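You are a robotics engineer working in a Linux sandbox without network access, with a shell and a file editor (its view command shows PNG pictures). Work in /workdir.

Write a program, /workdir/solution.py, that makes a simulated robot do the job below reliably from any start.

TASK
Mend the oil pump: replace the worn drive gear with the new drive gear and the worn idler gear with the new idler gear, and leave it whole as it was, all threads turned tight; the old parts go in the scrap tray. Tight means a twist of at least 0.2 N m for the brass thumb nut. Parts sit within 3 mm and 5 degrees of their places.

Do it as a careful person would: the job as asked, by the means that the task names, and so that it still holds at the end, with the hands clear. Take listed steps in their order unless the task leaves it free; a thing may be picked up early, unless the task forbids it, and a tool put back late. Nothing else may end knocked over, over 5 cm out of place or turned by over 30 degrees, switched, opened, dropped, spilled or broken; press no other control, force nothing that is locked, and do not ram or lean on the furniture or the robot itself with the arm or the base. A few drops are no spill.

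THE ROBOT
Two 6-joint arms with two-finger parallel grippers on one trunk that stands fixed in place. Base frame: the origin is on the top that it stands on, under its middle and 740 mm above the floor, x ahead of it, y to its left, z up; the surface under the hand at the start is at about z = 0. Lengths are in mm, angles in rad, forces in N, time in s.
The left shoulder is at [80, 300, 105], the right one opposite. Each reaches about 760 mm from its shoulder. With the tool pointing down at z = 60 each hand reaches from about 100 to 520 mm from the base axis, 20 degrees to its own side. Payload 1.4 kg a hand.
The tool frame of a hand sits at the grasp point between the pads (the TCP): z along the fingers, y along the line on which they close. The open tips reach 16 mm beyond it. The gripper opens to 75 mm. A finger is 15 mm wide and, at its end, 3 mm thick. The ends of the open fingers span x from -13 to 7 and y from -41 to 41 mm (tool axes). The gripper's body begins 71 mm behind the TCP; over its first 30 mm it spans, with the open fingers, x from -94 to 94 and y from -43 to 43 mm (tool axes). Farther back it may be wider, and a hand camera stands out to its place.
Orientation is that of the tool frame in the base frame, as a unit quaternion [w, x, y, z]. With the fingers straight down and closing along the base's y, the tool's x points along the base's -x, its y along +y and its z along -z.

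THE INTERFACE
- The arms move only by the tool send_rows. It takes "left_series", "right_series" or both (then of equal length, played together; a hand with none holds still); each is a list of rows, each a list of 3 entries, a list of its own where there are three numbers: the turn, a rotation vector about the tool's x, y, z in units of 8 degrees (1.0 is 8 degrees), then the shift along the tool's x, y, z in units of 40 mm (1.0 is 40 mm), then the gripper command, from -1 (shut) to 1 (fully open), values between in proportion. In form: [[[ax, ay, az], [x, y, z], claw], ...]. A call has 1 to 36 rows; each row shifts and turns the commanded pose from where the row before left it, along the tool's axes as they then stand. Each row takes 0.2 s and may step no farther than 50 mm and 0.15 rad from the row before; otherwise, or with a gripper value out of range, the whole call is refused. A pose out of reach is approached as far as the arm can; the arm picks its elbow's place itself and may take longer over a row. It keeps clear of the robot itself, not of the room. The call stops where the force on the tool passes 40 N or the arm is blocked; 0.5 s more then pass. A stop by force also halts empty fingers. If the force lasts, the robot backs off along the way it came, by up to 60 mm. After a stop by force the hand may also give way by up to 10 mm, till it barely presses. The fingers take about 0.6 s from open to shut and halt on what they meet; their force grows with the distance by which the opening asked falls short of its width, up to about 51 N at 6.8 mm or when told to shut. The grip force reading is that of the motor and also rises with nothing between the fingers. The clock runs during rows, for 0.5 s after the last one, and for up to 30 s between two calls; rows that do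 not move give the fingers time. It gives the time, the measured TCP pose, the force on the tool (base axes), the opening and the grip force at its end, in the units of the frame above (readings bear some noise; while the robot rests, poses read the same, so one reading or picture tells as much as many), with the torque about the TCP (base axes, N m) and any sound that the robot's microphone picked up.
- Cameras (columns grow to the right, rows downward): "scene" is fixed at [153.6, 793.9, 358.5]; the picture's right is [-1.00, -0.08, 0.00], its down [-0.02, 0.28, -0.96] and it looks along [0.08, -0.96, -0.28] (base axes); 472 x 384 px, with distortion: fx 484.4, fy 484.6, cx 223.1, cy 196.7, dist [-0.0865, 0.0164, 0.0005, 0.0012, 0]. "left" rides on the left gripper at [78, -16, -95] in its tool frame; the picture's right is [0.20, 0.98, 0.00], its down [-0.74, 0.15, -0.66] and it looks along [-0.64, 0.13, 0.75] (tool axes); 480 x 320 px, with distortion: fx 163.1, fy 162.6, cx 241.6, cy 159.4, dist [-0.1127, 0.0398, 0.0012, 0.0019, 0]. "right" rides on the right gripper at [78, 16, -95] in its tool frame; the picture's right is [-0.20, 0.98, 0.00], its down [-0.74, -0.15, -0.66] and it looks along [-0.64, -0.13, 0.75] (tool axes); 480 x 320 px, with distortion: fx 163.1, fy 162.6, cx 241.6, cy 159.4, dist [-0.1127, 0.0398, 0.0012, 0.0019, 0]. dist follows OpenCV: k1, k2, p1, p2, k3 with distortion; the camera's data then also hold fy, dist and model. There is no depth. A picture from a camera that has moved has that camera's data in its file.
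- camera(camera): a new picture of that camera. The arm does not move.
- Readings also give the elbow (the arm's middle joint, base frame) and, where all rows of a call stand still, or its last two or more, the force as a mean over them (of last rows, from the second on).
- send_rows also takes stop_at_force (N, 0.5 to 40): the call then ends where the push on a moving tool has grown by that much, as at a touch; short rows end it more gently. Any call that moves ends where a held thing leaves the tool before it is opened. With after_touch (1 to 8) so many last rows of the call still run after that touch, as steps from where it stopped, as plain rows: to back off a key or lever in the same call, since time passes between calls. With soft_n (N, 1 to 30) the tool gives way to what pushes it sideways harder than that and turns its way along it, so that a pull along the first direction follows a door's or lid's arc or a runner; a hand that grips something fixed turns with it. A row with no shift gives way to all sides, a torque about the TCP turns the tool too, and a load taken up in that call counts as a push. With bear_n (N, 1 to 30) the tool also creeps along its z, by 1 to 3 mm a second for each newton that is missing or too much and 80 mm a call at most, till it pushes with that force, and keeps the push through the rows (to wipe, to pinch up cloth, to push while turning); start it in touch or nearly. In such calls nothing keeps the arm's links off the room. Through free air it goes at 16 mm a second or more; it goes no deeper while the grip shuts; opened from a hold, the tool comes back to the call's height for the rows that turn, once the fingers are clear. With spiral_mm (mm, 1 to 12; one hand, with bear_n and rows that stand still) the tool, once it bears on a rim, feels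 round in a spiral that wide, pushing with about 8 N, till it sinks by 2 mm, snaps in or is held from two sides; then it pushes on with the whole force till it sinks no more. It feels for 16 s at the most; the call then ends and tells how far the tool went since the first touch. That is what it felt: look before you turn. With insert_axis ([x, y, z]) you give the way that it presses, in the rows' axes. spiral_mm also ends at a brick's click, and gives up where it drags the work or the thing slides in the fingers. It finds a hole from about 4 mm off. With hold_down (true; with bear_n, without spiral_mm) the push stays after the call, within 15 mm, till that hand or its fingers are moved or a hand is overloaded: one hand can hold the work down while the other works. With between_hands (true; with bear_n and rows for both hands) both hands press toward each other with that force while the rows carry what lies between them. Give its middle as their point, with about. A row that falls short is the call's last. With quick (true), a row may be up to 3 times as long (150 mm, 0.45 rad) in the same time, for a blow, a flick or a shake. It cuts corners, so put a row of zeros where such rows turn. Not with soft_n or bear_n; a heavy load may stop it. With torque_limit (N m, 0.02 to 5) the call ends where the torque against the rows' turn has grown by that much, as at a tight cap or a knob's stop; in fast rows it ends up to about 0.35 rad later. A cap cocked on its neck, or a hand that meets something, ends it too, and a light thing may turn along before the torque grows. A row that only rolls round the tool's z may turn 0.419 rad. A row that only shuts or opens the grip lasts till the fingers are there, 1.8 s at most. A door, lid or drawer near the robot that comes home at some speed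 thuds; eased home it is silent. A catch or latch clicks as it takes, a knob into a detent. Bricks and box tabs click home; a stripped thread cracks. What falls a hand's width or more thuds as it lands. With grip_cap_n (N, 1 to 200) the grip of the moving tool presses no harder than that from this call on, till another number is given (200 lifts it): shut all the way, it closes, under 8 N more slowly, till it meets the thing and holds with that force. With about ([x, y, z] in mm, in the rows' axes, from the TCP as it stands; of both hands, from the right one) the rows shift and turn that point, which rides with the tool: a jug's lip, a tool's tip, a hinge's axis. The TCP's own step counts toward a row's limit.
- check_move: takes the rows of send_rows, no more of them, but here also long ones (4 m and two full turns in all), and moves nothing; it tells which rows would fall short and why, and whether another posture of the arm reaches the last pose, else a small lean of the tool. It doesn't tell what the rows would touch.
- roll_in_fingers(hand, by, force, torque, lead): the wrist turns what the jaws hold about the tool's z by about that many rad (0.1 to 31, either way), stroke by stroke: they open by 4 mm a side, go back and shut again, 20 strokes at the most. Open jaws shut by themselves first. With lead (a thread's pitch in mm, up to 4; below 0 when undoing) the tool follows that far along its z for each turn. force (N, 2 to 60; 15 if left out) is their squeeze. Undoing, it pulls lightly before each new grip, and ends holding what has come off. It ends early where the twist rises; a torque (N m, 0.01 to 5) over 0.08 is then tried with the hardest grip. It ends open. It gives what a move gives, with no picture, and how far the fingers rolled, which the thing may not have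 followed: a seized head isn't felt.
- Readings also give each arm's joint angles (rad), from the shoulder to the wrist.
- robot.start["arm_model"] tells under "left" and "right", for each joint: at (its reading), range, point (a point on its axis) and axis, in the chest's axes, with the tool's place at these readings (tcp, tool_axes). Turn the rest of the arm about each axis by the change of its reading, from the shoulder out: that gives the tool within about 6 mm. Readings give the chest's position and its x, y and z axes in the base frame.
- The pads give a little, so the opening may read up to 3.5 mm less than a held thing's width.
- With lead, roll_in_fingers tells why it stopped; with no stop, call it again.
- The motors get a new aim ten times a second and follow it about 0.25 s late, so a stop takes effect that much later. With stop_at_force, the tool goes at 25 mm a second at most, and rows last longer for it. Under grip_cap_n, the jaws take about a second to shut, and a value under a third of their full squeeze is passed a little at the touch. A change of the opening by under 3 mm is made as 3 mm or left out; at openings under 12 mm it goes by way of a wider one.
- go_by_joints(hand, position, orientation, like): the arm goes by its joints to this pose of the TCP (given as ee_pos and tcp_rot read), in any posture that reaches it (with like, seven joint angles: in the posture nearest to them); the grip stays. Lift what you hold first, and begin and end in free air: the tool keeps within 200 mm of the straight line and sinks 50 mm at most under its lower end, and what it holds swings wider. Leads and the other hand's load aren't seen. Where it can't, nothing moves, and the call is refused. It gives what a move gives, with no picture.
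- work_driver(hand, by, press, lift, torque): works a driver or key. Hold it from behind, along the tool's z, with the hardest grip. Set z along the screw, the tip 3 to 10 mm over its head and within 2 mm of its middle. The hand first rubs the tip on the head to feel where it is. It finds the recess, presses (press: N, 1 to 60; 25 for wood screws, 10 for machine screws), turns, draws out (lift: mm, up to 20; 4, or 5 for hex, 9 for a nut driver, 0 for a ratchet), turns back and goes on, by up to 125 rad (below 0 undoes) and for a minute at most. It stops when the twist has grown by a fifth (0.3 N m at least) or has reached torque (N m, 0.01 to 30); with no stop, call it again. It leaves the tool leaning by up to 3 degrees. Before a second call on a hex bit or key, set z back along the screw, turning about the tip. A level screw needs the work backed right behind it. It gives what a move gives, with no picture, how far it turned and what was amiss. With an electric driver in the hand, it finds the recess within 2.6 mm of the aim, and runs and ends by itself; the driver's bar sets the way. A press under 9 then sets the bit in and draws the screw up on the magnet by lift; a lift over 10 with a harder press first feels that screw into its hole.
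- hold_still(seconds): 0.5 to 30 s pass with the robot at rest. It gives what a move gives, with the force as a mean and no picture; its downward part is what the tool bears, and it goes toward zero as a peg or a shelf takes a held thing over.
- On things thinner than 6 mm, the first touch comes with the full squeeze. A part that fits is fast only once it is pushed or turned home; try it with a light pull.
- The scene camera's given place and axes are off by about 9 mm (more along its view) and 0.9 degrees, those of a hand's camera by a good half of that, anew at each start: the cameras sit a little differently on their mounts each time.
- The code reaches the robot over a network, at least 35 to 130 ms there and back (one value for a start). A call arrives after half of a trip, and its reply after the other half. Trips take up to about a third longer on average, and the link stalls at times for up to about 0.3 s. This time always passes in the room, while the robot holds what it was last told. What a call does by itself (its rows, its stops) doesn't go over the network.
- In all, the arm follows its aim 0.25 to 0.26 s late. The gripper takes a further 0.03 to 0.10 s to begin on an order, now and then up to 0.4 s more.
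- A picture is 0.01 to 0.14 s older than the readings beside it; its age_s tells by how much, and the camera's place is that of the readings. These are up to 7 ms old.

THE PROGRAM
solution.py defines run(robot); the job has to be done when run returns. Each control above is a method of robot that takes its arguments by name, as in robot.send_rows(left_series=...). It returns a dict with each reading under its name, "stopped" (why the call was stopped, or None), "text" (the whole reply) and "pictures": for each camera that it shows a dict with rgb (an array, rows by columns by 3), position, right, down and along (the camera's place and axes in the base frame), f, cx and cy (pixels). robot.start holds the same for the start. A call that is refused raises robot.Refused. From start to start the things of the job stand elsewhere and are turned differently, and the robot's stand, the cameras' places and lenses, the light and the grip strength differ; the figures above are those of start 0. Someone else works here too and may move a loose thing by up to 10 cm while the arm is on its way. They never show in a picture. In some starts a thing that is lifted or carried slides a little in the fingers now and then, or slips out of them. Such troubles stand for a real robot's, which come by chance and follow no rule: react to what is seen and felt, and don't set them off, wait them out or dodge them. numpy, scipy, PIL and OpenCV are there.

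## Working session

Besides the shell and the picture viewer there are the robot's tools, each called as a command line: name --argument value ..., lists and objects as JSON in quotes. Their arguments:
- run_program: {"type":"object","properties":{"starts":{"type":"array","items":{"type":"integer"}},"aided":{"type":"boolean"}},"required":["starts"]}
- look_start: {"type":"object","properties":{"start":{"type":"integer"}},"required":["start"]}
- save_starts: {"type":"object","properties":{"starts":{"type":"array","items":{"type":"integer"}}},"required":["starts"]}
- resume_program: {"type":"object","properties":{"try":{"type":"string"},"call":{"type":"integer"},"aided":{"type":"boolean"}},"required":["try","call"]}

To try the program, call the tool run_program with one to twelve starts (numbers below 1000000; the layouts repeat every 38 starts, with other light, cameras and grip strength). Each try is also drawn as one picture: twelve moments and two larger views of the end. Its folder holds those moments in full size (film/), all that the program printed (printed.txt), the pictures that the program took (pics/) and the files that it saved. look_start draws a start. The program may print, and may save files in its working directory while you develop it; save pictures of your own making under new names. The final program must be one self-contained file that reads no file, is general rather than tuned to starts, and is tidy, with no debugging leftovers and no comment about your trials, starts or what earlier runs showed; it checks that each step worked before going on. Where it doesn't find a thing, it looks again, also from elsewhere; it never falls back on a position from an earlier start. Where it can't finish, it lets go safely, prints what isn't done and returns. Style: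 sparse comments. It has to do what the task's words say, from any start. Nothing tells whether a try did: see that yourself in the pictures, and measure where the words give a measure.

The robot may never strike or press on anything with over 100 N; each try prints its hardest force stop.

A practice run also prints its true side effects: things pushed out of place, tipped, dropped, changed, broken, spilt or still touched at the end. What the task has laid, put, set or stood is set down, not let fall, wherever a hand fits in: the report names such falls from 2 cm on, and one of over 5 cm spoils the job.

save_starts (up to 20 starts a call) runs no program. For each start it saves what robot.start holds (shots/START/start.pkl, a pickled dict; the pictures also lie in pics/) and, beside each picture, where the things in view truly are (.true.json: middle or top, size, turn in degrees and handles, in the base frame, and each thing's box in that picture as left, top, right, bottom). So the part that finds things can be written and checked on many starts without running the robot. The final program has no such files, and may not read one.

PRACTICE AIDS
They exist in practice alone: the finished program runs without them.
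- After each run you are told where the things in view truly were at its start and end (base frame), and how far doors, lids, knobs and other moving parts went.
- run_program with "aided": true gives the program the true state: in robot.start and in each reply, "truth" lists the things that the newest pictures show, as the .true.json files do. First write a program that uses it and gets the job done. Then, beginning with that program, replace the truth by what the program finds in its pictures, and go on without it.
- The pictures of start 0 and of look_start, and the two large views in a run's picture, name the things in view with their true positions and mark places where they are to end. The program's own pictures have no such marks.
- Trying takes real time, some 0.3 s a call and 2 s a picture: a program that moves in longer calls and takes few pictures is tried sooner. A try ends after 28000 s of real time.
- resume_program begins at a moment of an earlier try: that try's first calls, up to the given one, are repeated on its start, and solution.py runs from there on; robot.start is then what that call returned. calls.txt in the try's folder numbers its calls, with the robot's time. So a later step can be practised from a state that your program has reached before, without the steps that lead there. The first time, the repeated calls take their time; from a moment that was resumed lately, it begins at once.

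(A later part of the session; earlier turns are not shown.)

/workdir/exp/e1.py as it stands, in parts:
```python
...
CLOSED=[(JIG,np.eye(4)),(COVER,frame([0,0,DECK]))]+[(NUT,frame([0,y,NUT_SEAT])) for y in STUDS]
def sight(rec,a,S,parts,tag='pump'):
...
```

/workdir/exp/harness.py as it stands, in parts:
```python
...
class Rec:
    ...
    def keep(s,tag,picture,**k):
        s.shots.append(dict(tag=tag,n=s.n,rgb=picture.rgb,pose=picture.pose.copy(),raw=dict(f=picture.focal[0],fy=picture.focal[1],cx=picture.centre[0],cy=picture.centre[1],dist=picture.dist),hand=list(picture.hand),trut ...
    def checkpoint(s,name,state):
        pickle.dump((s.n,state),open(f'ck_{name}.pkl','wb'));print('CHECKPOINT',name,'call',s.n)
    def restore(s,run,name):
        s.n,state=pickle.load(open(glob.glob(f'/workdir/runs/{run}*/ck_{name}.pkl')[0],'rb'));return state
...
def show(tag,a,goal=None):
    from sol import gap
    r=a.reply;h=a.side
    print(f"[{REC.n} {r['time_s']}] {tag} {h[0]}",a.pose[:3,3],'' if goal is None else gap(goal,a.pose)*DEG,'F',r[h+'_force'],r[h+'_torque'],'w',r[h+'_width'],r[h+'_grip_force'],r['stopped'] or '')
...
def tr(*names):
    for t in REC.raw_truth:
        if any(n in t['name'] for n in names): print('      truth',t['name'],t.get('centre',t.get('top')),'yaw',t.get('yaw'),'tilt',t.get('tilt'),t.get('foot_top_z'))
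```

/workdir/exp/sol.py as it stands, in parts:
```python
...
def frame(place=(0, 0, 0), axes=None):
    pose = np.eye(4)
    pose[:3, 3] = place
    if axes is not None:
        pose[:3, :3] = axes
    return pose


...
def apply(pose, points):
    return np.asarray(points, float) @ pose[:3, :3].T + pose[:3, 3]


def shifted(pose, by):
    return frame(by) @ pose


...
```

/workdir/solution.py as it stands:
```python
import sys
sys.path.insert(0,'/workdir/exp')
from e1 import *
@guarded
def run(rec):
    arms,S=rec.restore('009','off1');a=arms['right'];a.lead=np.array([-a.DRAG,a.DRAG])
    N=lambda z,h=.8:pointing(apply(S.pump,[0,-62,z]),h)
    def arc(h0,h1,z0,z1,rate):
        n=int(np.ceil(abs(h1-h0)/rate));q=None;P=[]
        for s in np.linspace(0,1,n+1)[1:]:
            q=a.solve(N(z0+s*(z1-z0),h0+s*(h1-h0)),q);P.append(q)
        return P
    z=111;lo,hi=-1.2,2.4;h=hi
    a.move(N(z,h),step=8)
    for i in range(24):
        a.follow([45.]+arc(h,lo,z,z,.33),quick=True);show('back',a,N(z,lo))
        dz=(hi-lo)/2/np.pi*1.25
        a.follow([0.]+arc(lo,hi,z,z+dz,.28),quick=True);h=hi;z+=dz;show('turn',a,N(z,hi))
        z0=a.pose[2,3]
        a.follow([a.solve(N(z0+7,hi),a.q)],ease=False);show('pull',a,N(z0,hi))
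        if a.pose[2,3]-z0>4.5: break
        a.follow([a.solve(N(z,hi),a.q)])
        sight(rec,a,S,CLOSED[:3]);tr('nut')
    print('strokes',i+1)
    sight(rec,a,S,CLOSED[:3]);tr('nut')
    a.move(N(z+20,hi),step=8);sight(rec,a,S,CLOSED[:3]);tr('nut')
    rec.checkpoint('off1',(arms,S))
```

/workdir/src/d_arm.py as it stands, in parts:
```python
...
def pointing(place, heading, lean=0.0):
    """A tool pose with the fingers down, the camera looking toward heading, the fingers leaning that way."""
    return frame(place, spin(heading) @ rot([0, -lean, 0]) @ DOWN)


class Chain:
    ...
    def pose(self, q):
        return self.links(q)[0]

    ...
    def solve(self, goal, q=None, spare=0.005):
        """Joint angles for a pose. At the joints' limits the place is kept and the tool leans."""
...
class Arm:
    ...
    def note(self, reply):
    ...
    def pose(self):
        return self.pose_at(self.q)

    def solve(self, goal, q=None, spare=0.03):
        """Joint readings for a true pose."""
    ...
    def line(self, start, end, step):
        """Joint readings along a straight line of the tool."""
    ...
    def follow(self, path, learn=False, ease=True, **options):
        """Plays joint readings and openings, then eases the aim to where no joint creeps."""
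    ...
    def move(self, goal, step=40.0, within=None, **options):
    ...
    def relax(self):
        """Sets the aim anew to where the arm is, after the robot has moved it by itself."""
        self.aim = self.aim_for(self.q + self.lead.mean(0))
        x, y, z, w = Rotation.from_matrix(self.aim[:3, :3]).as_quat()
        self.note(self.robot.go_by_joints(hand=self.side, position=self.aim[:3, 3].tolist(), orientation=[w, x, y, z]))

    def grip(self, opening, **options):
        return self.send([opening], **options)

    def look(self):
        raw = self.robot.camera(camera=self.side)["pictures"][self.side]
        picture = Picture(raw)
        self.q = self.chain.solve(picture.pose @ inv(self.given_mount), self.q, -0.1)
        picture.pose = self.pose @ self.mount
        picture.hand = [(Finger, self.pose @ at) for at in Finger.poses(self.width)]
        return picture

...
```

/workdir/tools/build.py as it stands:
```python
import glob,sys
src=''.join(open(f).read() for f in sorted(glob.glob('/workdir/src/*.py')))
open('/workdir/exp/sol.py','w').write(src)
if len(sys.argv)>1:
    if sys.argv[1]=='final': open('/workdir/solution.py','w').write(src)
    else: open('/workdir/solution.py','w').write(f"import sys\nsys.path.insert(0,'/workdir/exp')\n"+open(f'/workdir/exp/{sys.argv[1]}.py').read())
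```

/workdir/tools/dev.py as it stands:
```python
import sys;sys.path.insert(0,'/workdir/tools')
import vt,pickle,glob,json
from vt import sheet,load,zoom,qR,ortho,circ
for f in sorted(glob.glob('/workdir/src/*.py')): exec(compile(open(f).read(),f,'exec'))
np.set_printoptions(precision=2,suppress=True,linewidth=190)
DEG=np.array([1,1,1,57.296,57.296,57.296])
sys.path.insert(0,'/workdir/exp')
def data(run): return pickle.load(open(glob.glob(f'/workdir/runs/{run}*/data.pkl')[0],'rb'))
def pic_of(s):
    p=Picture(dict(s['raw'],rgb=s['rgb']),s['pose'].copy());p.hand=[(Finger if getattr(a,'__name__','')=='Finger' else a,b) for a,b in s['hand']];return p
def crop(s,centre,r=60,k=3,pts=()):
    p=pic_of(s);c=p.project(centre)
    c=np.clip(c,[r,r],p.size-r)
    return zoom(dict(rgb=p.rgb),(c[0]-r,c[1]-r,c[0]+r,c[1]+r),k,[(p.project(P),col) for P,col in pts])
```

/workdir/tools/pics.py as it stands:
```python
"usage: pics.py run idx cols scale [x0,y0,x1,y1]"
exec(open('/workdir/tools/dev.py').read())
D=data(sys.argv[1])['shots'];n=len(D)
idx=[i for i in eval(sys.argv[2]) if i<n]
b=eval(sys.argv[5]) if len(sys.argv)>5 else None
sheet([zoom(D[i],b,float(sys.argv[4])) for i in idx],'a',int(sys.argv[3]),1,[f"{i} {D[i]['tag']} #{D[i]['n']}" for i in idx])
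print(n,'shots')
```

```bash
cd /workdir; grep -v -- '-38.0' runs/010_start0/printed.txt | cut -c1-200 
```

```text
[96 137.7] back r [ 272.45 -161.71  111.75] [ 0.45  0.03  0.75  0.18 -0.23  0.88] F [-0.3, 0.1, -0.6] [0.0, -0.03, 0.0] w 44.8 0.1 
[97 141.7] turn r [ 270.99 -159.33  112.58] [-1.01  2.42  0.86  0.56  0.08 -1.  ] F [-2.8, -0.2, -1.5] [0.24, -0.23, -0.06] w 26.3 51.3 
[98 142.5] pull r [ 270.48 -160.77  113.19] [-1.52  0.97  0.61  0.29  0.4  -0.05] F [-1.2, 1.8, -7.6] [0.12, -0.25, -0.04] w 26.3 51.0 
   sight pump [ 0.62 -0.39  0.07 -0.13  0.01 -0.02] exp [0.64 0.65 0.55 0.14 0.14 0.14] 0.81 385
      truth brass thumb nut [270.0, -162.0, 101.0] yaw -15.0 tilt 0 [93.0, 109.0]
[101 147.4] back r [ 272.73 -162.48  111.97] [ 0.67 -0.72  0.25  0.1  -0.15  0.89] F [-0.1, -0.1, -0.2] [0.01, 0.01, 0.01] w 45.4 0.0 
[102 151.4] turn r [ 270.17 -159.27  112.75] [-1.88  2.49  0.31  0.78  0.3  -1.05] F [-1.8, 0.0, 0.5] [0.18, -0.19, -0.09] w 26.5 51.0 
[103 152.2] pull r [ 269.7  -160.38  113.16] [-2.36  1.39  0.41  0.8   1.03  0.17] F [-3.2, 1.2, -8.8] [0.04, -0.18, -0.07] w 26.5 50.9 
   sight pump [ 0.21 -0.   -0.19 -0.07 -0.05  0.04] exp [0.33 0.36 0.38 0.11 0.1  0.1 ] 0.8 384
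      truth brass thumb nut [270.0, -162.0, 101.0] yaw -167.0 tilt 0 [93.0, 109.0]
[106 157.2] back r [ 271.35 -162.57  111.79] [-0.7  -0.81 -0.65  0.02 -0.02  1.06] F [-0.8, -1.4, -1.3] [0.0, -0.01, 0.03] w 45.4 0.0 
[107 161.3] turn r [ 270.39 -159.42  112.56] [-1.66  2.34 -0.59  0.57  0.3  -0.84] F [-1.8, 0.0, 0.2] [0.25, -0.24, -0.08] w 26.7 50.8 
[108 162.1] pull r [ 269.86 -160.67  113.28] [-2.19  1.09  0.72  0.38  0.5  -0.44] F [-2.1, -0.2, -7.9] [0.19, -0.25, -0.04] w 26.7 51.5 
   sight pump [-0.57 -0.25 -0.07 -0.04  0.11  0.06] exp [0.35 0.37 0.37 0.1  0.1  0.1 ] 0.78 377
      truth brass thumb nut [270.0, -162.0, 102.0] yaw 39.0 tilt 0 [94.0, 110.0]
[111 167.0] back r [ 272.35 -162.44  113.61] [ 0.36 -0.66  0.46  0.11 -0.17  0.88] F [-0.2, -0.4, -0.6] [0.0, 0.0, 0.05] w 44.7 0.1 
[112 171.0] turn r [ 270.64 -159.4   114.3 ] [-1.36  2.38  0.43  0.68  0.1  -1.11] F [-3.0, 0.4, -0.2] [0.23, -0.24, -0.07] w 26.7 51.6 
[113 171.9] pull r [ 270.31 -160.38  114.89] [-1.68  1.4   0.6   0.87  0.96  0.25] F [-3.8, -0.1, -8.7] [0.07, -0.23, -0.05] w 26.7 51.4 
   sight pump [-0.2   0.49  0.   -0.01 -0.04  0.11] exp [0.38 0.39 0.37 0.1  0.1  0.1 ] 0.79 386
      truth brass thumb nut [270.0, -162.0, 103.0] yaw -115.0 tilt 0 [95.0, 111.0]
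[116 176.8] back r [ 271.42 -163.64  113.98] [-0.57 -1.9   0.11  0.01 -0.11  1.01] F [-0.6, -0.5, -0.1] [0.01, 0.01, 0.0] w 44.8 0.1 
[117 180.8] turn r [ 271.07 -159.66  114.39] [-0.91  2.08 -0.19  0.44  0.04 -0.35] F [-2.6, 0.5, -0.8] [-0.02, -0.03, -0.05] w 26.7 50.5 
[118 181.6] pull r [ 273.75 -160.47  122.58] [ 1.77  1.27  8.19  0.37 -0.32 -0.21] F [-1.8, -0.3, -2.4] [0.04, -0.02, -0.04] w 26.7 51.5 
strokes 5
   sight pump [-0.61 -1.96 -0.05 -0.21  0.08 -0.05] exp [0.46 0.47 0.41 0.11 0.1  0.1 ] 0.79 377
      truth brass thumb nut [273.0, -163.0, 111.0] yaw 89.0 tilt 0 [103.0, 119.0]
   sight pump [ 0.54  0.77  0.53  0.12 -0.12 -0.  ] exp [0.54 0.55 0.46 0.11 0.11 0.12] 0.8 400
      truth brass thumb nut [273.0, -164.0, 122.0] yaw 90.0 tilt 0 [114.0, 130.0]
CHECKPOINT off1 call 121
```

```bash
cd /workdir && cat >> exp/e1.py <<'EOF'
def arc(a,centre,h0,h1,z0,z1,rate):
    n=int(np.ceil(abs(h1-h0)/rate));q=None;P=[]
    for s in np.linspace(0,1,n+1)[1:]:
        q=a.solve(pointing([*centre[:2],z0+s*(z1-z0)],h0+s*(h1-h0))@frame([1.5,0,0]),q);P.append(q)
    return P
def snap(rec,a,S,tag):
    p=a.look();rec.keep(tag,p,q=a.q,side=a.side,pump=S.pump,tool=a.pose,width=a.width);return p
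def unscrew(rec,a,S,y,lo,hi,parts):
    c=apply(S.pump,[0,y,0]);N=lambda z,h:pointing([*c[:2],z],h)@frame([1.5,0,0])
    z=108;h=(lo+hi)/2
    a.grip(45);a.move(N(135,h));sight(rec,a,S,parts);a.move(N(z,h),step=8);sight(rec,a,S,parts)
    turned=0
    for i in range(24):
        dz=(hi-lo)/2/np.pi*1.25
        a.follow([45.]+arc(a,c,h,lo,z,z,.4)+[arc(a,c,lo-.01,lo,z,z,1)[0],0.]+arc(a,c,lo,hi,z,z+dz,.35),quick=True);h=hi;z+=dz;show('turn',a,N(z,hi));turned+=hi-lo
        if turned>30:
            z0=a.pose[2,3]
            a.follow([a.solve(shifted(a.pose,[0,0,7]),a.q)],ease=False);show('pull',a,N(z0,hi))
            if a.pose[2,3]-z0>4.5: break
    print('turned',turned/2/np.pi)
    a.move(N(z+20,hi),step=8)
def put(rec,a,S,G):
    a.move(shifted(G,[0,0,max(25,a.pose[2,3]-G[2,3])]));a.move(shifted(G,[0,0,25]));snap(rec,a,S,'above')
    a.move(shifted(G,[0,0,6]),step=8);show('near',a,G)
    a.follow(a.line(a.q,a.solve(shifted(G,[0,0,-5]),a.q),3),ease=False);show('touch',a,G)
    snap(rec,a,S,'down');a.relax();show('relaxed',a,G);a.grip(min(75,a.width+18));snap(rec,a,S,'let')
    a.move(shifted(a.pose,[0,0,30]),step=10);snap(rec,a,S,'left')
EOF
cat > exp/x4.py <<'EOF'
from e1 import *
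@guarded
def run(rec):
    arms,S=rec.restore('010','off1');a=arms['right']
    a.move(pointing(apply(S.pump,[0,-62,140]),.8));sight(rec,a,S,CLOSED[:3])
    put(rec,a,S,pointing([330,-260,24.5],0));tr('nut')
    a.move(shifted(a.pose,[0,0,90]))
    unscrew(rec,a,S,62,-.9,2.6,CLOSED[:3]);tr('nut')
    a.move(pointing([300,-100,145],.5))
    put(rec,a,S,pointing([330,-320,21],0));tr('nut')
    a.move(shifted(a.pose,[0,0,90]));a.grip(75)
    for h,ln,back in((0,0,20),(.8,.2,40),(1.57,0,10),(2.5,0,20),(-1,0,20)):
        a.move(pointing(apply(S.pump,[-back*np.cos(h),-back*np.sin(h),135]),h,ln));sight(rec,a,S,CLOSED[:2],'nonuts')
    rec.checkpoint('nonuts',(arms,S))
EOF
python3 tools/build.py x4
```

```text
(no output)
```

resume_program --try "010_start0" --call 121 --aided true

```text
start 0: the program ran to its end; ended at 316 s after 60 calls; force stops 0; side effects: none; picture: runs/011_start0/film.png
truly, at the start (base frame, mm): new drive gear middle [261.0, 268.0, 34.0], turned -5.0 degrees; new idler gear middle [192.0, -234.0, 25.0], turned -59.0 degrees; pump cover middle [270.0, -100.0, 79.0], turned -90.0 degrees; brass thumb nut middle [270.0, -38.0, 95.0], turned -90.0 degrees; brass thumb nut middle [270.0, -162.0, 95.0], turned -90.0 degrees; worn drive gear middle [270.0, -84.0, 69.0], turned -90.0 degrees; scrap tray middle [203.0, -424.0, 15.0], turned -101.0 degrees; leaflet middle [521.0, -12.0, 133.0], turned -102.0 degrees
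truly, at the end (base frame, mm): new drive gear middle [261.0, 268.0, 34.0], turned -5.0 degrees; new idler gear middle [192.0, -234.0, 25.0], turned -59.0 degrees; pump cover middle [270.0, -100.0, 79.0], turned -90.0 degrees; brass thumb nut middle [331.0, -320.0, 8.0], turned -91.0 degrees; brass thumb nut middle [326.0, -261.0, 8.0], turned -48.0 degrees; worn drive gear middle [270.0, -84.0, 69.0], turned -90.0 degrees; leaflet middle [521.0, -12.0, 133.0], turned -102.0 degrees; scrap tray middle [203.0, -424.0, 15.0], turned -101.0 degrees
5, -0.09] w 26.3 50.5 
[148 250.2] turn r [273.43 -37.84 111.86] [ 0.11  0.62 -1.71  0.32 -0.33 -1.78] F [-1.1, -0.9, 0.3] [0.33, -0.29, -0.03] w 26.7 50.7 
[149 256.0] turn r [273.75 -38.3  112.25] [ 0.43  0.16 -2.01  0.23 -0.54 -1.91] F [-0.9, -0.2, -1.1] [0.35, -0.21, -0.1] w 26.7 50.0 
[150 256.8] pull r [273.04 -38.74 112.75] [-0.28 -0.28  0.49 -0.02 -0.38 -1.85] F [-0.6, -1.4, -9.1] [0.18, -0.22, 0.01] w 26.7 50.6 
[151 263.0] turn r [273.56 -37.73 113.68] [ 0.24  0.73 -1.29  0.15 -0.53 -1.96] F [-1.3, -0.7, 0.3] [0.34, -0.29, -0.06] w 26.3 50.8 
[152 263.8] pull r [272.75 -38.48 113.41] [-0.57 -0.02 -0.27 -0.12 -0.34 -1.91] F [-1.2, -2.2, -6.9] [0.24, -0.27, -0.01] w 26.3 51.1 
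[153 270.0] turn r [273.39 -37.5  113.83] [ 0.07  0.95 -1.83  0.25 -0.44 -1.85] F [-2.4, 0.1, -0.8] [0.34, -0.33, -0.06] w 26.9 51.1 
[154 270.8] pull r [272.69 -38.54 114.15] [-0.63 -0.08  0.32 -0.09 -0.36 -1.89] F [-1.5, -3.4, -7.8] [0.24, -0.31, 0.0] w 26.9 50.7 
[155 277.1] turn r [274.31 -37.88 114.88] [ 0.99  0.58 -1.48  0.05 -0.83 -1.2 ] F [-0.1, 1.3, 2.0] [0.08, -0.06, -0.05] w 26.5 50.9 
[156 277.9] pull r [273.23 -38.5  120.29] [-0.09 -0.04  5.42 -0.2  -0.65 -1.03] F [-1.5, -1.1, -2.0] [0.05, 0.0, 0.02] w 26.3 50.9 
turned 6.684507609859605
      truth brass thumb nut [268.0, -39.0, 124.0] yaw 58.0 tilt 2 [115.0, 132.0]
      truth brass thumb nut [326.0, -261.0, 8.0] yaw -48.0 tilt 0 [0.0, 16.0]
[162 291.5] near r [ 329.03 -320.81   26.7 ] [-0.97 -0.81  5.7  -0.19  0.02 -0.58] F [-0.9, 0.4, -1.0] [-0.03, 0.0, -0.02] w 26.3 50.9 
[163 292.9] touch r [ 330.54 -319.83   17.15] [ 0.54  0.17 -3.85 -0.03 -0.3   0.17] F [0.6, -0.1, 3.7] [-0.01, 0.11, -0.02] w 26.3 50.9 
[165 293.8] relaxed r [ 330.71 -320.5    17.74] [ 0.71 -0.5  -3.26 -0.15 -0.35  0.08] F [0.3, -0.3, 1.7] [-0.05, -0.03, -0.01] w 26.3 50.5 
      truth brass thumb nut [331.0, -320.0, 8.0] yaw -91.0 tilt 0 [0.0, 16.0]
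      truth brass thumb nut [326.0, -261.0, 8.0] yaw -48.0 tilt 0 [0.0, 16.0]
   sight nonuts [-0.11 -1.05 -0.25 -0.21  0.04 -0.09] exp [1.21 1.17 0.72 0.19 0.21 0.2 ] 0.93 440
   sight nonuts [ 0.3   1.68  0.56  0.19 -0.04 -0.01] exp [1.16 1.15 0.84 0.19 0.19 0.21] 0.92 463
   sight nonuts [-0.63  0.45  0.25 -0.03 -0.03  0.11] exp [1.13 1.17 0.73 0.19 0.19 0.2 ] 0.87 502
   sight nonuts [ 0.48  0.61  0.07  0.04 -0.07  0.1 ] exp [1.2  1.26 0.76 0.21 0.2  0.21] 0.89 424
   sight nonuts [-1.27  0.63  0.22  0.07  0.29  0.04] exp [1.38 1.29 0.8  0.22 0.23 0.22] 0.9 452
CHECKPOINT nonuts call 181
```

```bash
cd /workdir; cut -c1-200 runs/011_start0/printed.txt; python3 tools/pics.py 011 "[0,1,2,3,4,9,11,12,13,14,15,16]" 3 1.7 "(90,0,400,220)"
```

```text
   sight pump [-0.4  -0.48  0.11 -0.15  0.04 -0.05] exp [1.33 1.21 0.8  0.19 0.22 0.22] 0.84 537
[127 192.6] near r [ 329.8  -260.87   30.59] [-0.2  -0.87  6.09 -0.13  0.19 -0.26] F [0.2, -0.5, -0.3] [-0.02, 0.0, 0.0] w 26.7 50.9 
[128 194.0] touch r [ 329.75 -259.52   19.08] [-0.25  0.48 -5.42 -0.01  0.14  0.05] F [0.9, -0.8, 0.0] [-0.07, 0.07, -0.01] w 26.7 50.7 
[130 194.8] relaxed r [ 329.55 -259.98   18.42] [-0.45  0.02 -6.08 -0.06  0.07 -0.03] F [-0.3, -0.8, 0.6] [-0.01, -0.03, 0.0] w 26.7 50.7 
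      truth brass thumb nut [270.0, -38.0, 95.0] yaw -90.0 tilt 0 [87.0, 103.0]
      truth brass thumb nut [326.0, -261.0, 8.0] yaw -48.0 tilt 0 [0.0, 16.0]
   sight pump [-0.79  0.4  -0.24  0.28  0.23 -0.04] exp [1.31 1.14 0.84 0.19 0.18 0.2 ] 0.96 439
   sight pump [-1.14  0.86  0.05  0.2   0.12  0.05] exp [0.66 0.71 0.5  0.14 0.14 0.15] 0.96 424
[141 209.5] turn r [273.75 -37.94 107.63] [ 0.43  0.52 -1.07  0.22 -0.42 -1.75] F [-1.6, -1.6, -0.3] [0.39, -0.25, -0.09] w 26.9 51.1 
[142 215.3] turn r [273.18 -37.72 108.08] [-0.14  0.74 -1.31  0.2  -0.41 -1.64] F [-1.4, -1.8, -0.3] [0.39, -0.29, -0.06] w 26.3 51.3 
[143 221.1] turn r [273.69 -37.91 108.05] [ 0.37  0.55 -2.04 -0.1  -0.45 -1.85] F [-1.7, -0.6, -0.1] [0.37, -0.36, -0.04] w 26.7 50.8 
[144 226.9] turn r [273.74 -38.05 109.25] [ 0.42  0.41 -1.54  0.09 -0.36 -1.64] F [-1.1, -2.1, 0.3] [0.42, -0.24, -0.03] w 26.5 51.1 
[145 232.7] turn r [273.55 -38.54 109.44] [ 0.23 -0.08 -2.04 -0.02 -0.65 -1.72] F [-1.8, -0.9, -0.5] [0.21, -0.25, -0.09] w 26.5 51.1 
[146 238.6] turn r [273.47 -37.94 111.14] [ 0.15  0.52 -1.04  0.32 -0.47 -1.7 ] F [-1.1, -1.1, -0.9] [0.32, -0.24, -0.06] w 26.7 50.8 
[147 244.4] turn r [273.6  -37.78 111.05] [ 0.28  0.68 -1.82  0.29 -0.51 -1.91] F [-1.1, -0.2, 0.2] [0.28, -0.25, -0.09] w 26.3 50.5 
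[148 250.2] turn r [273.43 -37.84 111.86] [ 0.11  0.62 -1.71  0.32 -0.33 -1.78] F [-1.1, -0.9, 0.3] [0.33, -0.29, -0.03] w 26.7 50.7 
[149 256.0] turn r [273.75 -38.3  112.25] [ 0.43  0.16 -2.01  0.23 -0.54 -1.91] F [-0.9, -0.2, -1.1] [0.35, -0.21, -0.1] w 26.7 50.0 
[150 256.8] pull r [273.04 -38.74 112.75] [-0.28 -0.28  0.49 -0.02 -0.38 -1.85] F [-0.6, -1.4, -9.1] [0.18, -0.22, 0.01] w 26.7 50.6 
[151 263.0] turn r [273.56 -37.73 113.68] [ 0.24  0.73 -1.29  0.15 -0.53 -1.96] F [-1.3, -0.7, 0.3] [0.34, -0.29, -0.06] w 26.3 50.8 
[152 263.8] pull r [272.75 -38.48 113.41] [-0.57 -0.02 -0.27 -0.12 -0.34 -1.91] F [-1.2, -2.2, -6.9] [0.24, -0.27, -0.01] w 26.3 51.1 
[153 270.0] turn r [273.39 -37.5  113.83] [ 0.07  0.95 -1.83  0.25 -0.44 -1.85] F [-2.4, 0.1, -0.8] [0.34, -0.33, -0.06] w 26.9 51.1 
[154 270.8] pull r [272.69 -38.54 114.15] [-0.63 -0.08  0.32 -0.09 -0.36 -1.89] F [-1.5, -3.4, -7.8] [0.24, -0.31, 0.0] w 26.9 50.7 
[155 277.1] turn r [274.31 -37.88 114.88] [ 0.99  0.58 -1.48  0.05 -0.83 -1.2 ] F [-0.1, 1.3, 2.0] [0.08, -0.06, -0.05] w 26.5 50.9 
[156 277.9] pull r [273.23 -38.5  120.29] [-0.09 -0.04  5.42 -0.2  -0.65 -1.03] F [-1.5, -1.1, -2.0] [0.05, 0.0, 0.02] w 26.3 50.9 
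turned 6.684507609859605
      truth brass thumb nut [268.0, -39.0, 124.0] yaw 58.0 tilt 2 [115.0, 132.0]
      truth brass thumb nut [326.0, -261.0, 8.0] yaw -48.0 tilt 0 [0.0, 16.0]
[162 291.5] near r [ 329.03 -320.81   26.7 ] [-0.97 -0.81  5.7  -0.19  0.02 -0.58] F [-0.9, 0.4, -1.0] [-0.03, 0.0, -0.02] w 26.3 50.9 
[163 292.9] touch r [ 330.54 -319.83   17.15] [ 0.54  0.17 -3.85 -0.03 -0.3   0.17] F [0.6, -0.1, 3.7] [-0.01, 0.11, -0.02] w 26.3 50.9 
[165 293.8] relaxed r [ 330.71 -320.5    17.74] [ 0.71 -0.5  -3.26 -0.15 -0.35  0.08] F [0.3, -0.3, 1.7] [-0.05, -0.03, -0.01] w 26.3 50.5 
      truth brass thumb nut [331.0, -320.0, 8.0] yaw -91.0 tilt 0 [0.0, 16.0]
      truth brass thumb nut [326.0, -261.0, 8.0] yaw -48.0 tilt 0 [0.0, 16.0]
   sight nonuts [-0.11 -1.05 -0.25 -0.21  0.04 -0.09] exp [1.21 1.17 0.72 0.19 0.21 0.2 ] 0.93 440
   sight nonuts [ 0.3   1.68  0.56  0.19 -0.04 -0.01] exp [1.16 1.15 0.84 0.19 0.19 0.21] 0.92 463
   sight nonuts [-0.63  0.45  0.25 -0.03 -0.03  0.11] exp [1.13 1.17 0.73 0.19 0.19 0.2 ] 0.87 502
   sight nonuts [ 0.48  0.61  0.07  0.04 -0.07  0.1 ] exp [1.2  1.26 0.76 0.21 0.2  0.21] 0.89 424
   sight nonuts [-1.27  0.63  0.22  0.07  0.29  0.04] exp [1.38 1.29 0.8  0.22 0.23 0.22] 0.9 452
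CHECKPOINT nonuts call 181
16 shots
```

View /workdir/view/a.png

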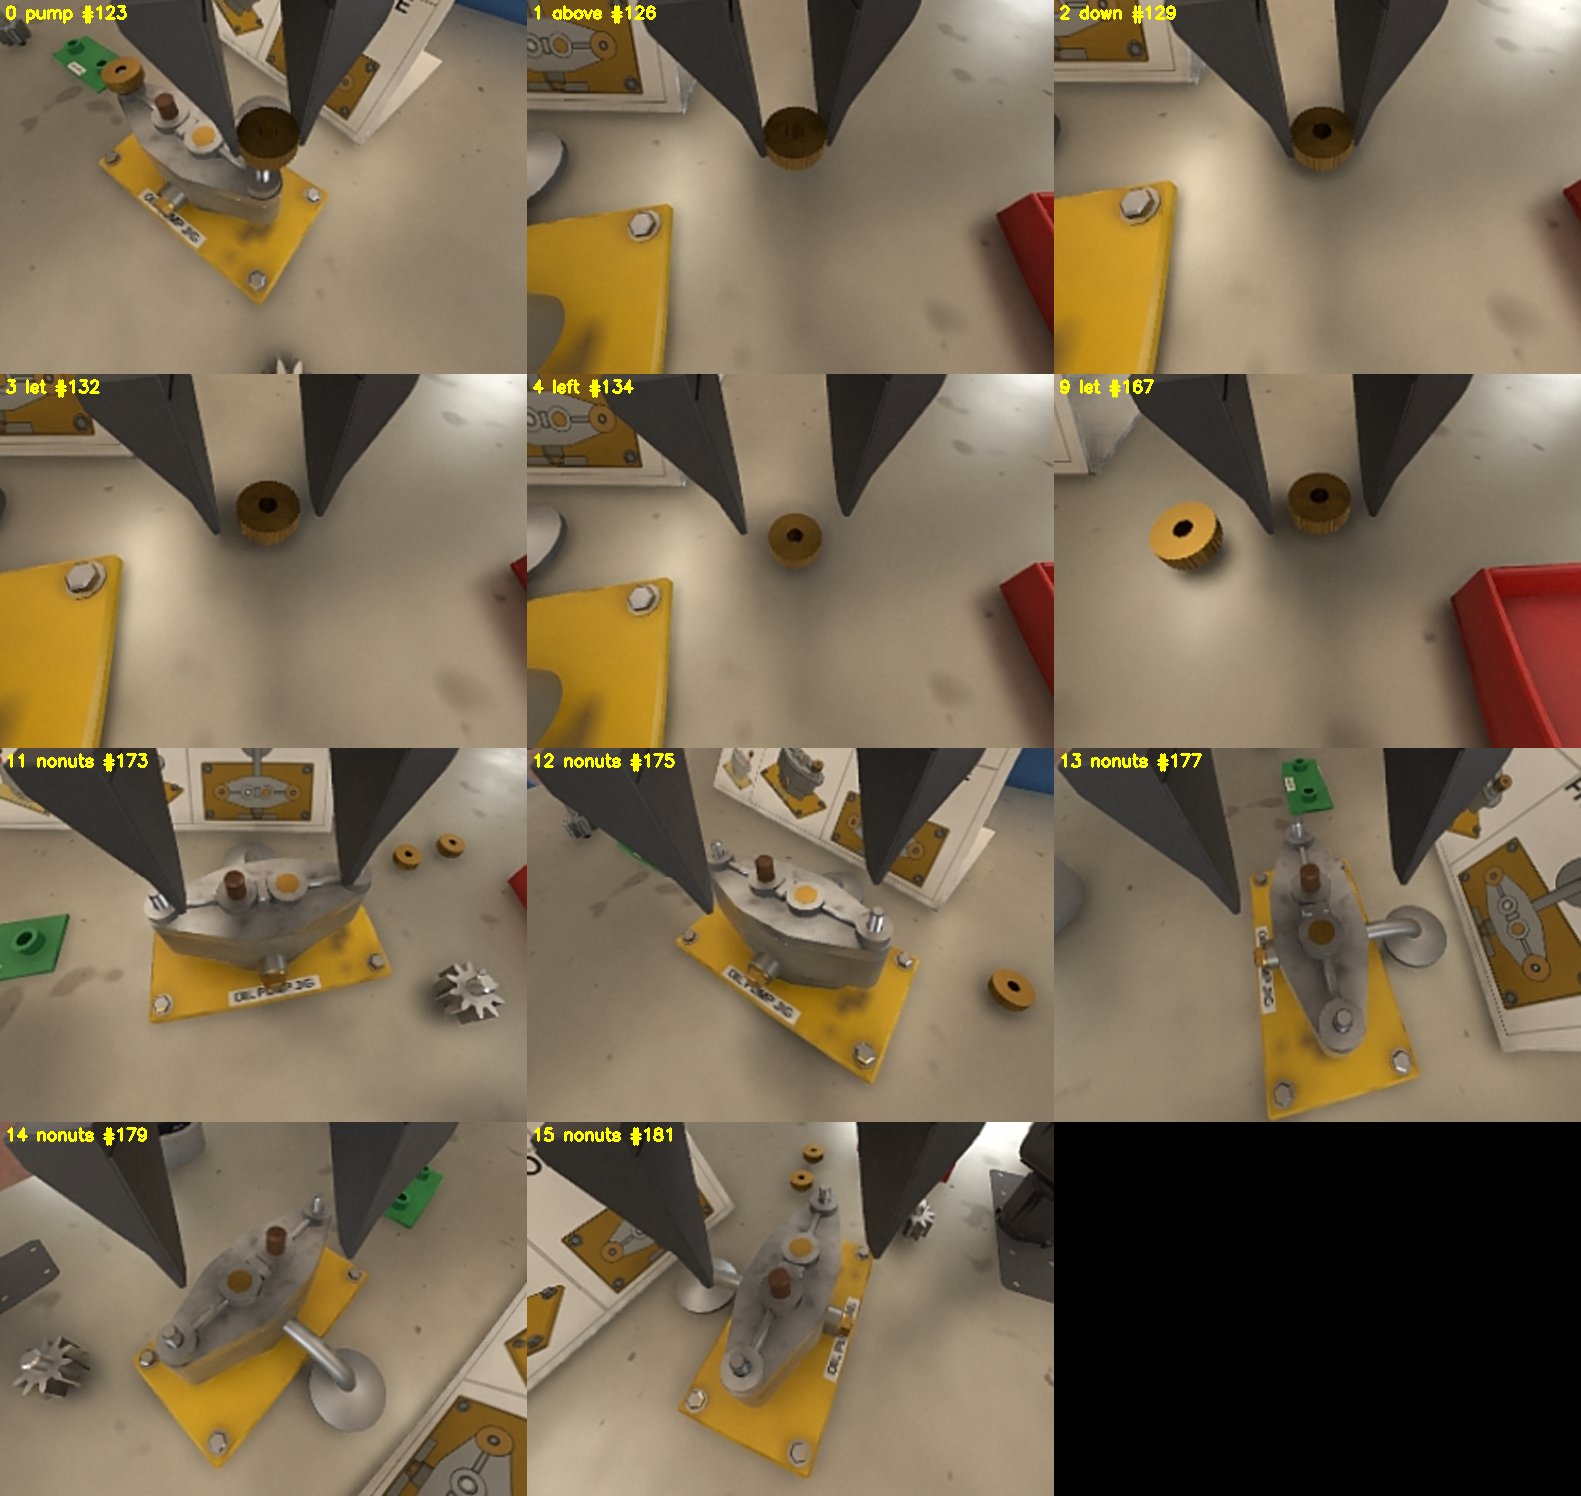

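```bash
cd /workdir && cat > exp/x5.py <<'EOF'
from e1 import *
@guarded
def run(rec):
    arms,S=rec.restore('011','nonuts');a=arms['right']
    C=lambda z:pointing(apply(S.pump,[0,0,z]),np.pi/2+S.state[2])@frame([1.5,0,0])
    a.move(C(125));sight(rec,a,S,CLOSED[:2]);a.move(C(100),step=8);sight(rec,a,S,CLOSED[:2]);a.move(C(87),step=5,within=.8);show('at',a,C(87));sight(rec,a,S,CLOSED[:2])
    a.grip(0.);show('grip',a,C(87));snap(rec,a,S,'grip');tr('cover')
    for z in (92,100,110,120,132):
        a.follow(a.line(a.q,a.solve(C(z),a.q),4));show('lift',a,C(z));snap(rec,a,S,'lift');tr('cover','worn')
    a.note(rec.hold_still(seconds=1));print(a.reply['right_mean force'])
    rec.checkpoint('coverup',(arms,S))
    put(rec,a,S,pointing([180,20,18],np.pi/2));tr('cover')
    a.move(shifted(a.pose,[0,0,100]));snap(rec,a,S,'cover')
    for h,ln,back,z in((1.57,0,10,125),(2.5,0,20,125),(.8,.2,40,125),(0,0,20,125),(0,-.2,-10,115),(-1,0,20,125)):
        a.move(pointing(apply(S.pump,[-back*np.cos(h),-back*np.sin(h),z]),h,ln));sight(rec,a,S,CLOSED[:1],'open')
    tr('worn')
    rec.checkpoint('open',(arms,S))
EOF
python3 tools/build.py x5
```

```text
(no output)
```

resume_program --try "011_start0" --call 181 --aided true

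```text
start 0: the program ran to its end; ended at 369 s after 48 calls; force stops 0; side effects: none; picture: runs/012_start0/film.png
truly, at the start (base frame, mm): new drive gear middle [261.0, 268.0, 34.0], turned -5.0 degrees; new idler gear middle [192.0, -234.0, 25.0], turned -59.0 degrees; pump cover middle [270.0, -100.0, 79.0], turned -90.0 degrees; brass thumb nut middle [270.0, -38.0, 95.0], turned -90.0 degrees; brass thumb nut middle [270.0, -162.0, 95.0], turned -90.0 degrees; worn drive gear middle [270.0, -84.0, 69.0], turned -90.0 degrees; scrap tray middle [203.0, -424.0, 15.0], turned -101.0 degrees; leaflet middle [521.0, -12.0, 133.0], turned -102.0 degrees
truly, at the end (base frame, mm): new drive gear middle [261.0, 268.0, 34.0], turned -5.0 degrees; new idler gear middle [192.0, -234.0, 25.0], turned -59.0 degrees; pump cover middle [180.0, 20.0, 9.0], turned -90.0 degrees; brass thumb nut middle [331.0, -320.0, 8.0], turned -91.0 degrees; brass thumb nut middle [326.0, -261.0, 8.0], turned -48.0 degrees; worn drive gear middle [270.0, -84.0, 69.0], turned -90.0 degrees; worn idler gear middle [270.0, -116.0, 60.0], turned -72.0 degrees; leaflet middle [521.0, -12.0, 133.0], turned -102.0 degrees; scrap tray middle [203.0, -424.0, 15.0], turned -101.0 degrees
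, -84.0, 69.0] yaw -90.0 tilt 0 [35.0, 103.0]
[196 334.4] lift r [ 272.15 -101.75   96.73] [ 0.46 -0.18 -3.27 -0.13  0.28 -0.09] F [-0.2, -0.7, -1.4] [0.0, 0.01, -0.01] w 53.5 50.6 
      truth pump cover [270.0, -101.0, 87.0] yaw -90.0 tilt 0 [77.0, 96.0]
      truth worn drive gear [270.0, -84.0, 69.0] yaw -90.0 tilt 0 [35.0, 103.0]
[198 336.3] lift r [ 272.48 -102.03  107.49] [ 0.8  -0.46 -2.51 -0.21  0.35 -0.23] F [0.1, 0.4, -1.4] [-0.01, -0.02, -0.01] w 53.5 50.8 
      truth pump cover [270.0, -101.0, 97.0] yaw -90.0 tilt 0 [88.0, 107.0]
      truth worn drive gear [270.0, -84.0, 69.0] yaw -90.0 tilt 0 [35.0, 103.0]
[200 338.1] lift r [ 272.62 -101.14  117.19] [ 0.94  0.43 -2.81 -0.23  0.29 -0.09] F [0.9, 0.5, -1.1] [-0.01, -0.02, 0.01] w 53.5 50.9 
      truth pump cover [270.0, -100.0, 107.0] yaw -90.0 tilt 0 [98.0, 117.0]
      truth worn drive gear [270.0, -84.0, 69.0] yaw -90.0 tilt 0 [35.0, 103.0]
[202 340.0] lift r [ 272.68 -102.01  129.88] [ 1.   -0.44 -2.12 -0.31  0.37 -0.17] F [-0.3, -0.4, -2.2] [-0.01, 0.01, -0.04] w 53.5 51.0 
      truth pump cover [270.0, -101.0, 120.0] yaw -90.0 tilt 0 [110.0, 130.0]
      truth worn drive gear [270.0, -84.0, 69.0] yaw -90.0 tilt 0 [35.0, 103.0]
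[-0.04, 0.02, -1.87]
CHECKPOINT coverup call 204
[208 346.7] near r [180.5   20.61  23.58] [0.5  0.61 5.58 0.27 0.04 0.49] F [0.0, -0.5, -2.1] [0.02, -0.02, 0.03] w 53.5 50.6 
[209 348.1] touch r [180.41  20.78  20.61] [ 0.41  0.78  2.61  0.46 -0.23  0.11] F [1.4, 0.3, 9.7] [0.18, 0.33, 0.07] w 53.5 50.6 
[211 349.0] relaxed r [179.99  20.74  21.26] [-0.01  0.74  3.26  0.45 -0.09  0.19] F [-0.1, 0.2, 0.1] [-0.04, 0.05, -0.02] w 53.5 50.3 
      truth pump cover [180.0, 20.0, 9.0] yaw -90.0 tilt 0 [0.0, 18.0]
   sight open [-0.18  0.45  0.44  0.01  0.03  0.11] exp [0.72 0.75 0.49 0.14 0.13 0.15] 0.89 315
   sight open [ 0.53 -0.49  0.27  0.06 -0.08  0.05] exp [1.13 1.19 0.75 0.2  0.19 0.2 ] 0.91 241
   sight open [ 0.1   0.86  0.4   0.01  0.08 -0.22] exp [1.19 1.18 0.86 0.2  0.2  0.21] 0.94 278
   sight open [-0.58 -0.52 -0.54  0.08  0.08  0.03] exp [1.15 1.1  0.73 0.19 0.2  0.2 ] 0.93 263
   sight open [-2.65 -0.38 -0.05  0.11  0.08  0.29] exp [0.97 0.87 0.67 0.17 0.18 0.18] 0.87 305
   sight open [-0.5   0.27  0.17  0.07  0.11  0.03] exp [1.23 1.15 0.76 0.2  0.21 0.21] 0.87 264
      truth worn drive gear [270.0, -84.0, 69.0] yaw -90.0 tilt 0 [35.0, 103.0]
      truth worn idler gear [270.0, -116.0, 60.0] yaw -72.0 tilt 0 [35.0, 84.0]
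CHECKPOINT open call 229
```

```bash
cd /workdir; cut -c1-200 runs/012_start0/printed.txt; python3 tools/pics.py 012 "[3,6,8,10,12,13,14,15,16,17,18,19]" 3 1.7 "(90,0,400,220)"
```

```text
   sight pump [-0.89  1.3   0.34  0.17 -0.06  0.  ] exp [1.16 1.22 0.75 0.2  0.19 0.21] 0.87 479
   sight pump [-0.09  0.02 -0.26  0.01  0.05 -0.07] exp [0.62 0.65 0.49 0.13 0.12 0.14] 0.85 421
[190 329.8] at r [ 272.9  -100.67   88.45] [ 1.2   0.88  1.45  0.05 -0.13 -0.13] F [0.9, -0.2, 0.5] [-0.03, -0.01, -0.03] w 75.0 0.0 
   sight pump [-0.12 -0.03 -0.08 -0.    0.01 -0.03] exp [0.48 0.51 0.39 0.11 0.11 0.12] 0.86 392
[192 331.4] grip r [ 272.52 -100.63   88.5 ] [ 0.83  0.94  1.5   0.12  0.04 -0.12] F [-0.3, 0.4, -0.2] [0.01, -0.01, -0.01] w 53.5 51.0 
      truth pump cover [271.0, -100.0, 79.0] yaw -90.0 tilt 0 [69.0, 88.0]
[194 332.7] lift r [ 271.89 -101.15   89.64] [ 0.2   0.42 -2.36 -0.04  0.2  -0.04] F [0.7, 0.6, -1.9] [0.01, 0.0, -0.03] w 53.5 51.1 
      truth pump cover [270.0, -100.0, 80.0] yaw -90.0 tilt 0 [70.0, 89.0]
      truth worn drive gear [270.0, -84.0, 69.0] yaw -90.0 tilt 0 [35.0, 103.0]
[196 334.4] lift r [ 272.15 -101.75   96.73] [ 0.46 -0.18 -3.27 -0.13  0.28 -0.09] F [-0.2, -0.7, -1.4] [0.0, 0.01, -0.01] w 53.5 50.6 
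      truth pump cover [270.0, -101.0, 87.0] yaw -90.0 tilt 0 [77.0, 96.0]
      truth worn drive gear [270.0, -84.0, 69.0] yaw -90.0 tilt 0 [35.0, 103.0]
[198 336.3] lift r [ 272.48 -102.03  107.49] [ 0.8  -0.46 -2.51 -0.21  0.35 -0.23] F [0.1, 0.4, -1.4] [-0.01, -0.02, -0.01] w 53.5 50.8 
      truth pump cover [270.0, -101.0, 97.0] yaw -90.0 tilt 0 [88.0, 107.0]
      truth worn drive gear [270.0, -84.0, 69.0] yaw -90.0 tilt 0 [35.0, 103.0]
[200 338.1] lift r [ 272.62 -101.14  117.19] [ 0.94  0.43 -2.81 -0.23  0.29 -0.09] F [0.9, 0.5, -1.1] [-0.01, -0.02, 0.01] w 53.5 50.9 
      truth pump cover [270.0, -100.0, 107.0] yaw -90.0 tilt 0 [98.0, 117.0]
      truth worn drive gear [270.0, -84.0, 69.0] yaw -90.0 tilt 0 [35.0, 103.0]
[202 340.0] lift r [ 272.68 -102.01  129.88] [ 1.   -0.44 -2.12 -0.31  0.37 -0.17] F [-0.3, -0.4, -2.2] [-0.01, 0.01, -0.04] w 53.5 51.0 
      truth pump cover [270.0, -101.0, 120.0] yaw -90.0 tilt 0 [110.0, 130.0]
      truth worn drive gear [270.0, -84.0, 69.0] yaw -90.0 tilt 0 [35.0, 103.0]
[-0.04, 0.02, -1.87]
CHECKPOINT coverup call 204
[208 346.7] near r [180.5   20.61  23.58] [0.5  0.61 5.58 0.27 0.04 0.49] F [0.0, -0.5, -2.1] [0.02, -0.02, 0.03] w 53.5 50.6 
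[209 348.1] touch r [180.41  20.78  20.61] [ 0.41  0.78  2.61  0.46 -0.23  0.11] F [1.4, 0.3, 9.7] [0.18, 0.33, 0.07] w 53.5 50.6 
[211 349.0] relaxed r [179.99  20.74  21.26] [-0.01  0.74  3.26  0.45 -0.09  0.19] F [-0.1, 0.2, 0.1] [-0.04, 0.05, -0.02] w 53.5 50.3 
      truth pump cover [180.0, 20.0, 9.0] yaw -90.0 tilt 0 [0.0, 18.0]
   sight open [-0.18  0.45  0.44  0.01  0.03  0.11] exp [0.72 0.75 0.49 0.14 0.13 0.15] 0.89 315
   sight open [ 0.53 -0.49  0.27  0.06 -0.08  0.05] exp [1.13 1.19 0.75 0.2  0.19 0.2 ] 0.91 241
   sight open [ 0.1   0.86  0.4   0.01  0.08 -0.22] exp [1.19 1.18 0.86 0.2  0.2  0.21] 0.94 278
   sight open [-0.58 -0.52 -0.54  0.08  0.08  0.03] exp [1.15 1.1  0.73 0.19 0.2  0.2 ] 0.93 263
   sight open [-2.65 -0.38 -0.05  0.11  0.08  0.29] exp [0.97 0.87 0.67 0.17 0.18 0.18] 0.87 305
   sight open [-0.5   0.27  0.17  0.07  0.11  0.03] exp [1.23 1.15 0.76 0.2  0.21 0.21] 0.87 264
      truth worn drive gear [270.0, -84.0, 69.0] yaw -90.0 tilt 0 [35.0, 103.0]
      truth worn idler gear [270.0, -116.0, 60.0] yaw -72.0 tilt 0 [35.0, 84.0]
CHECKPOINT open call 229
20 shots
```

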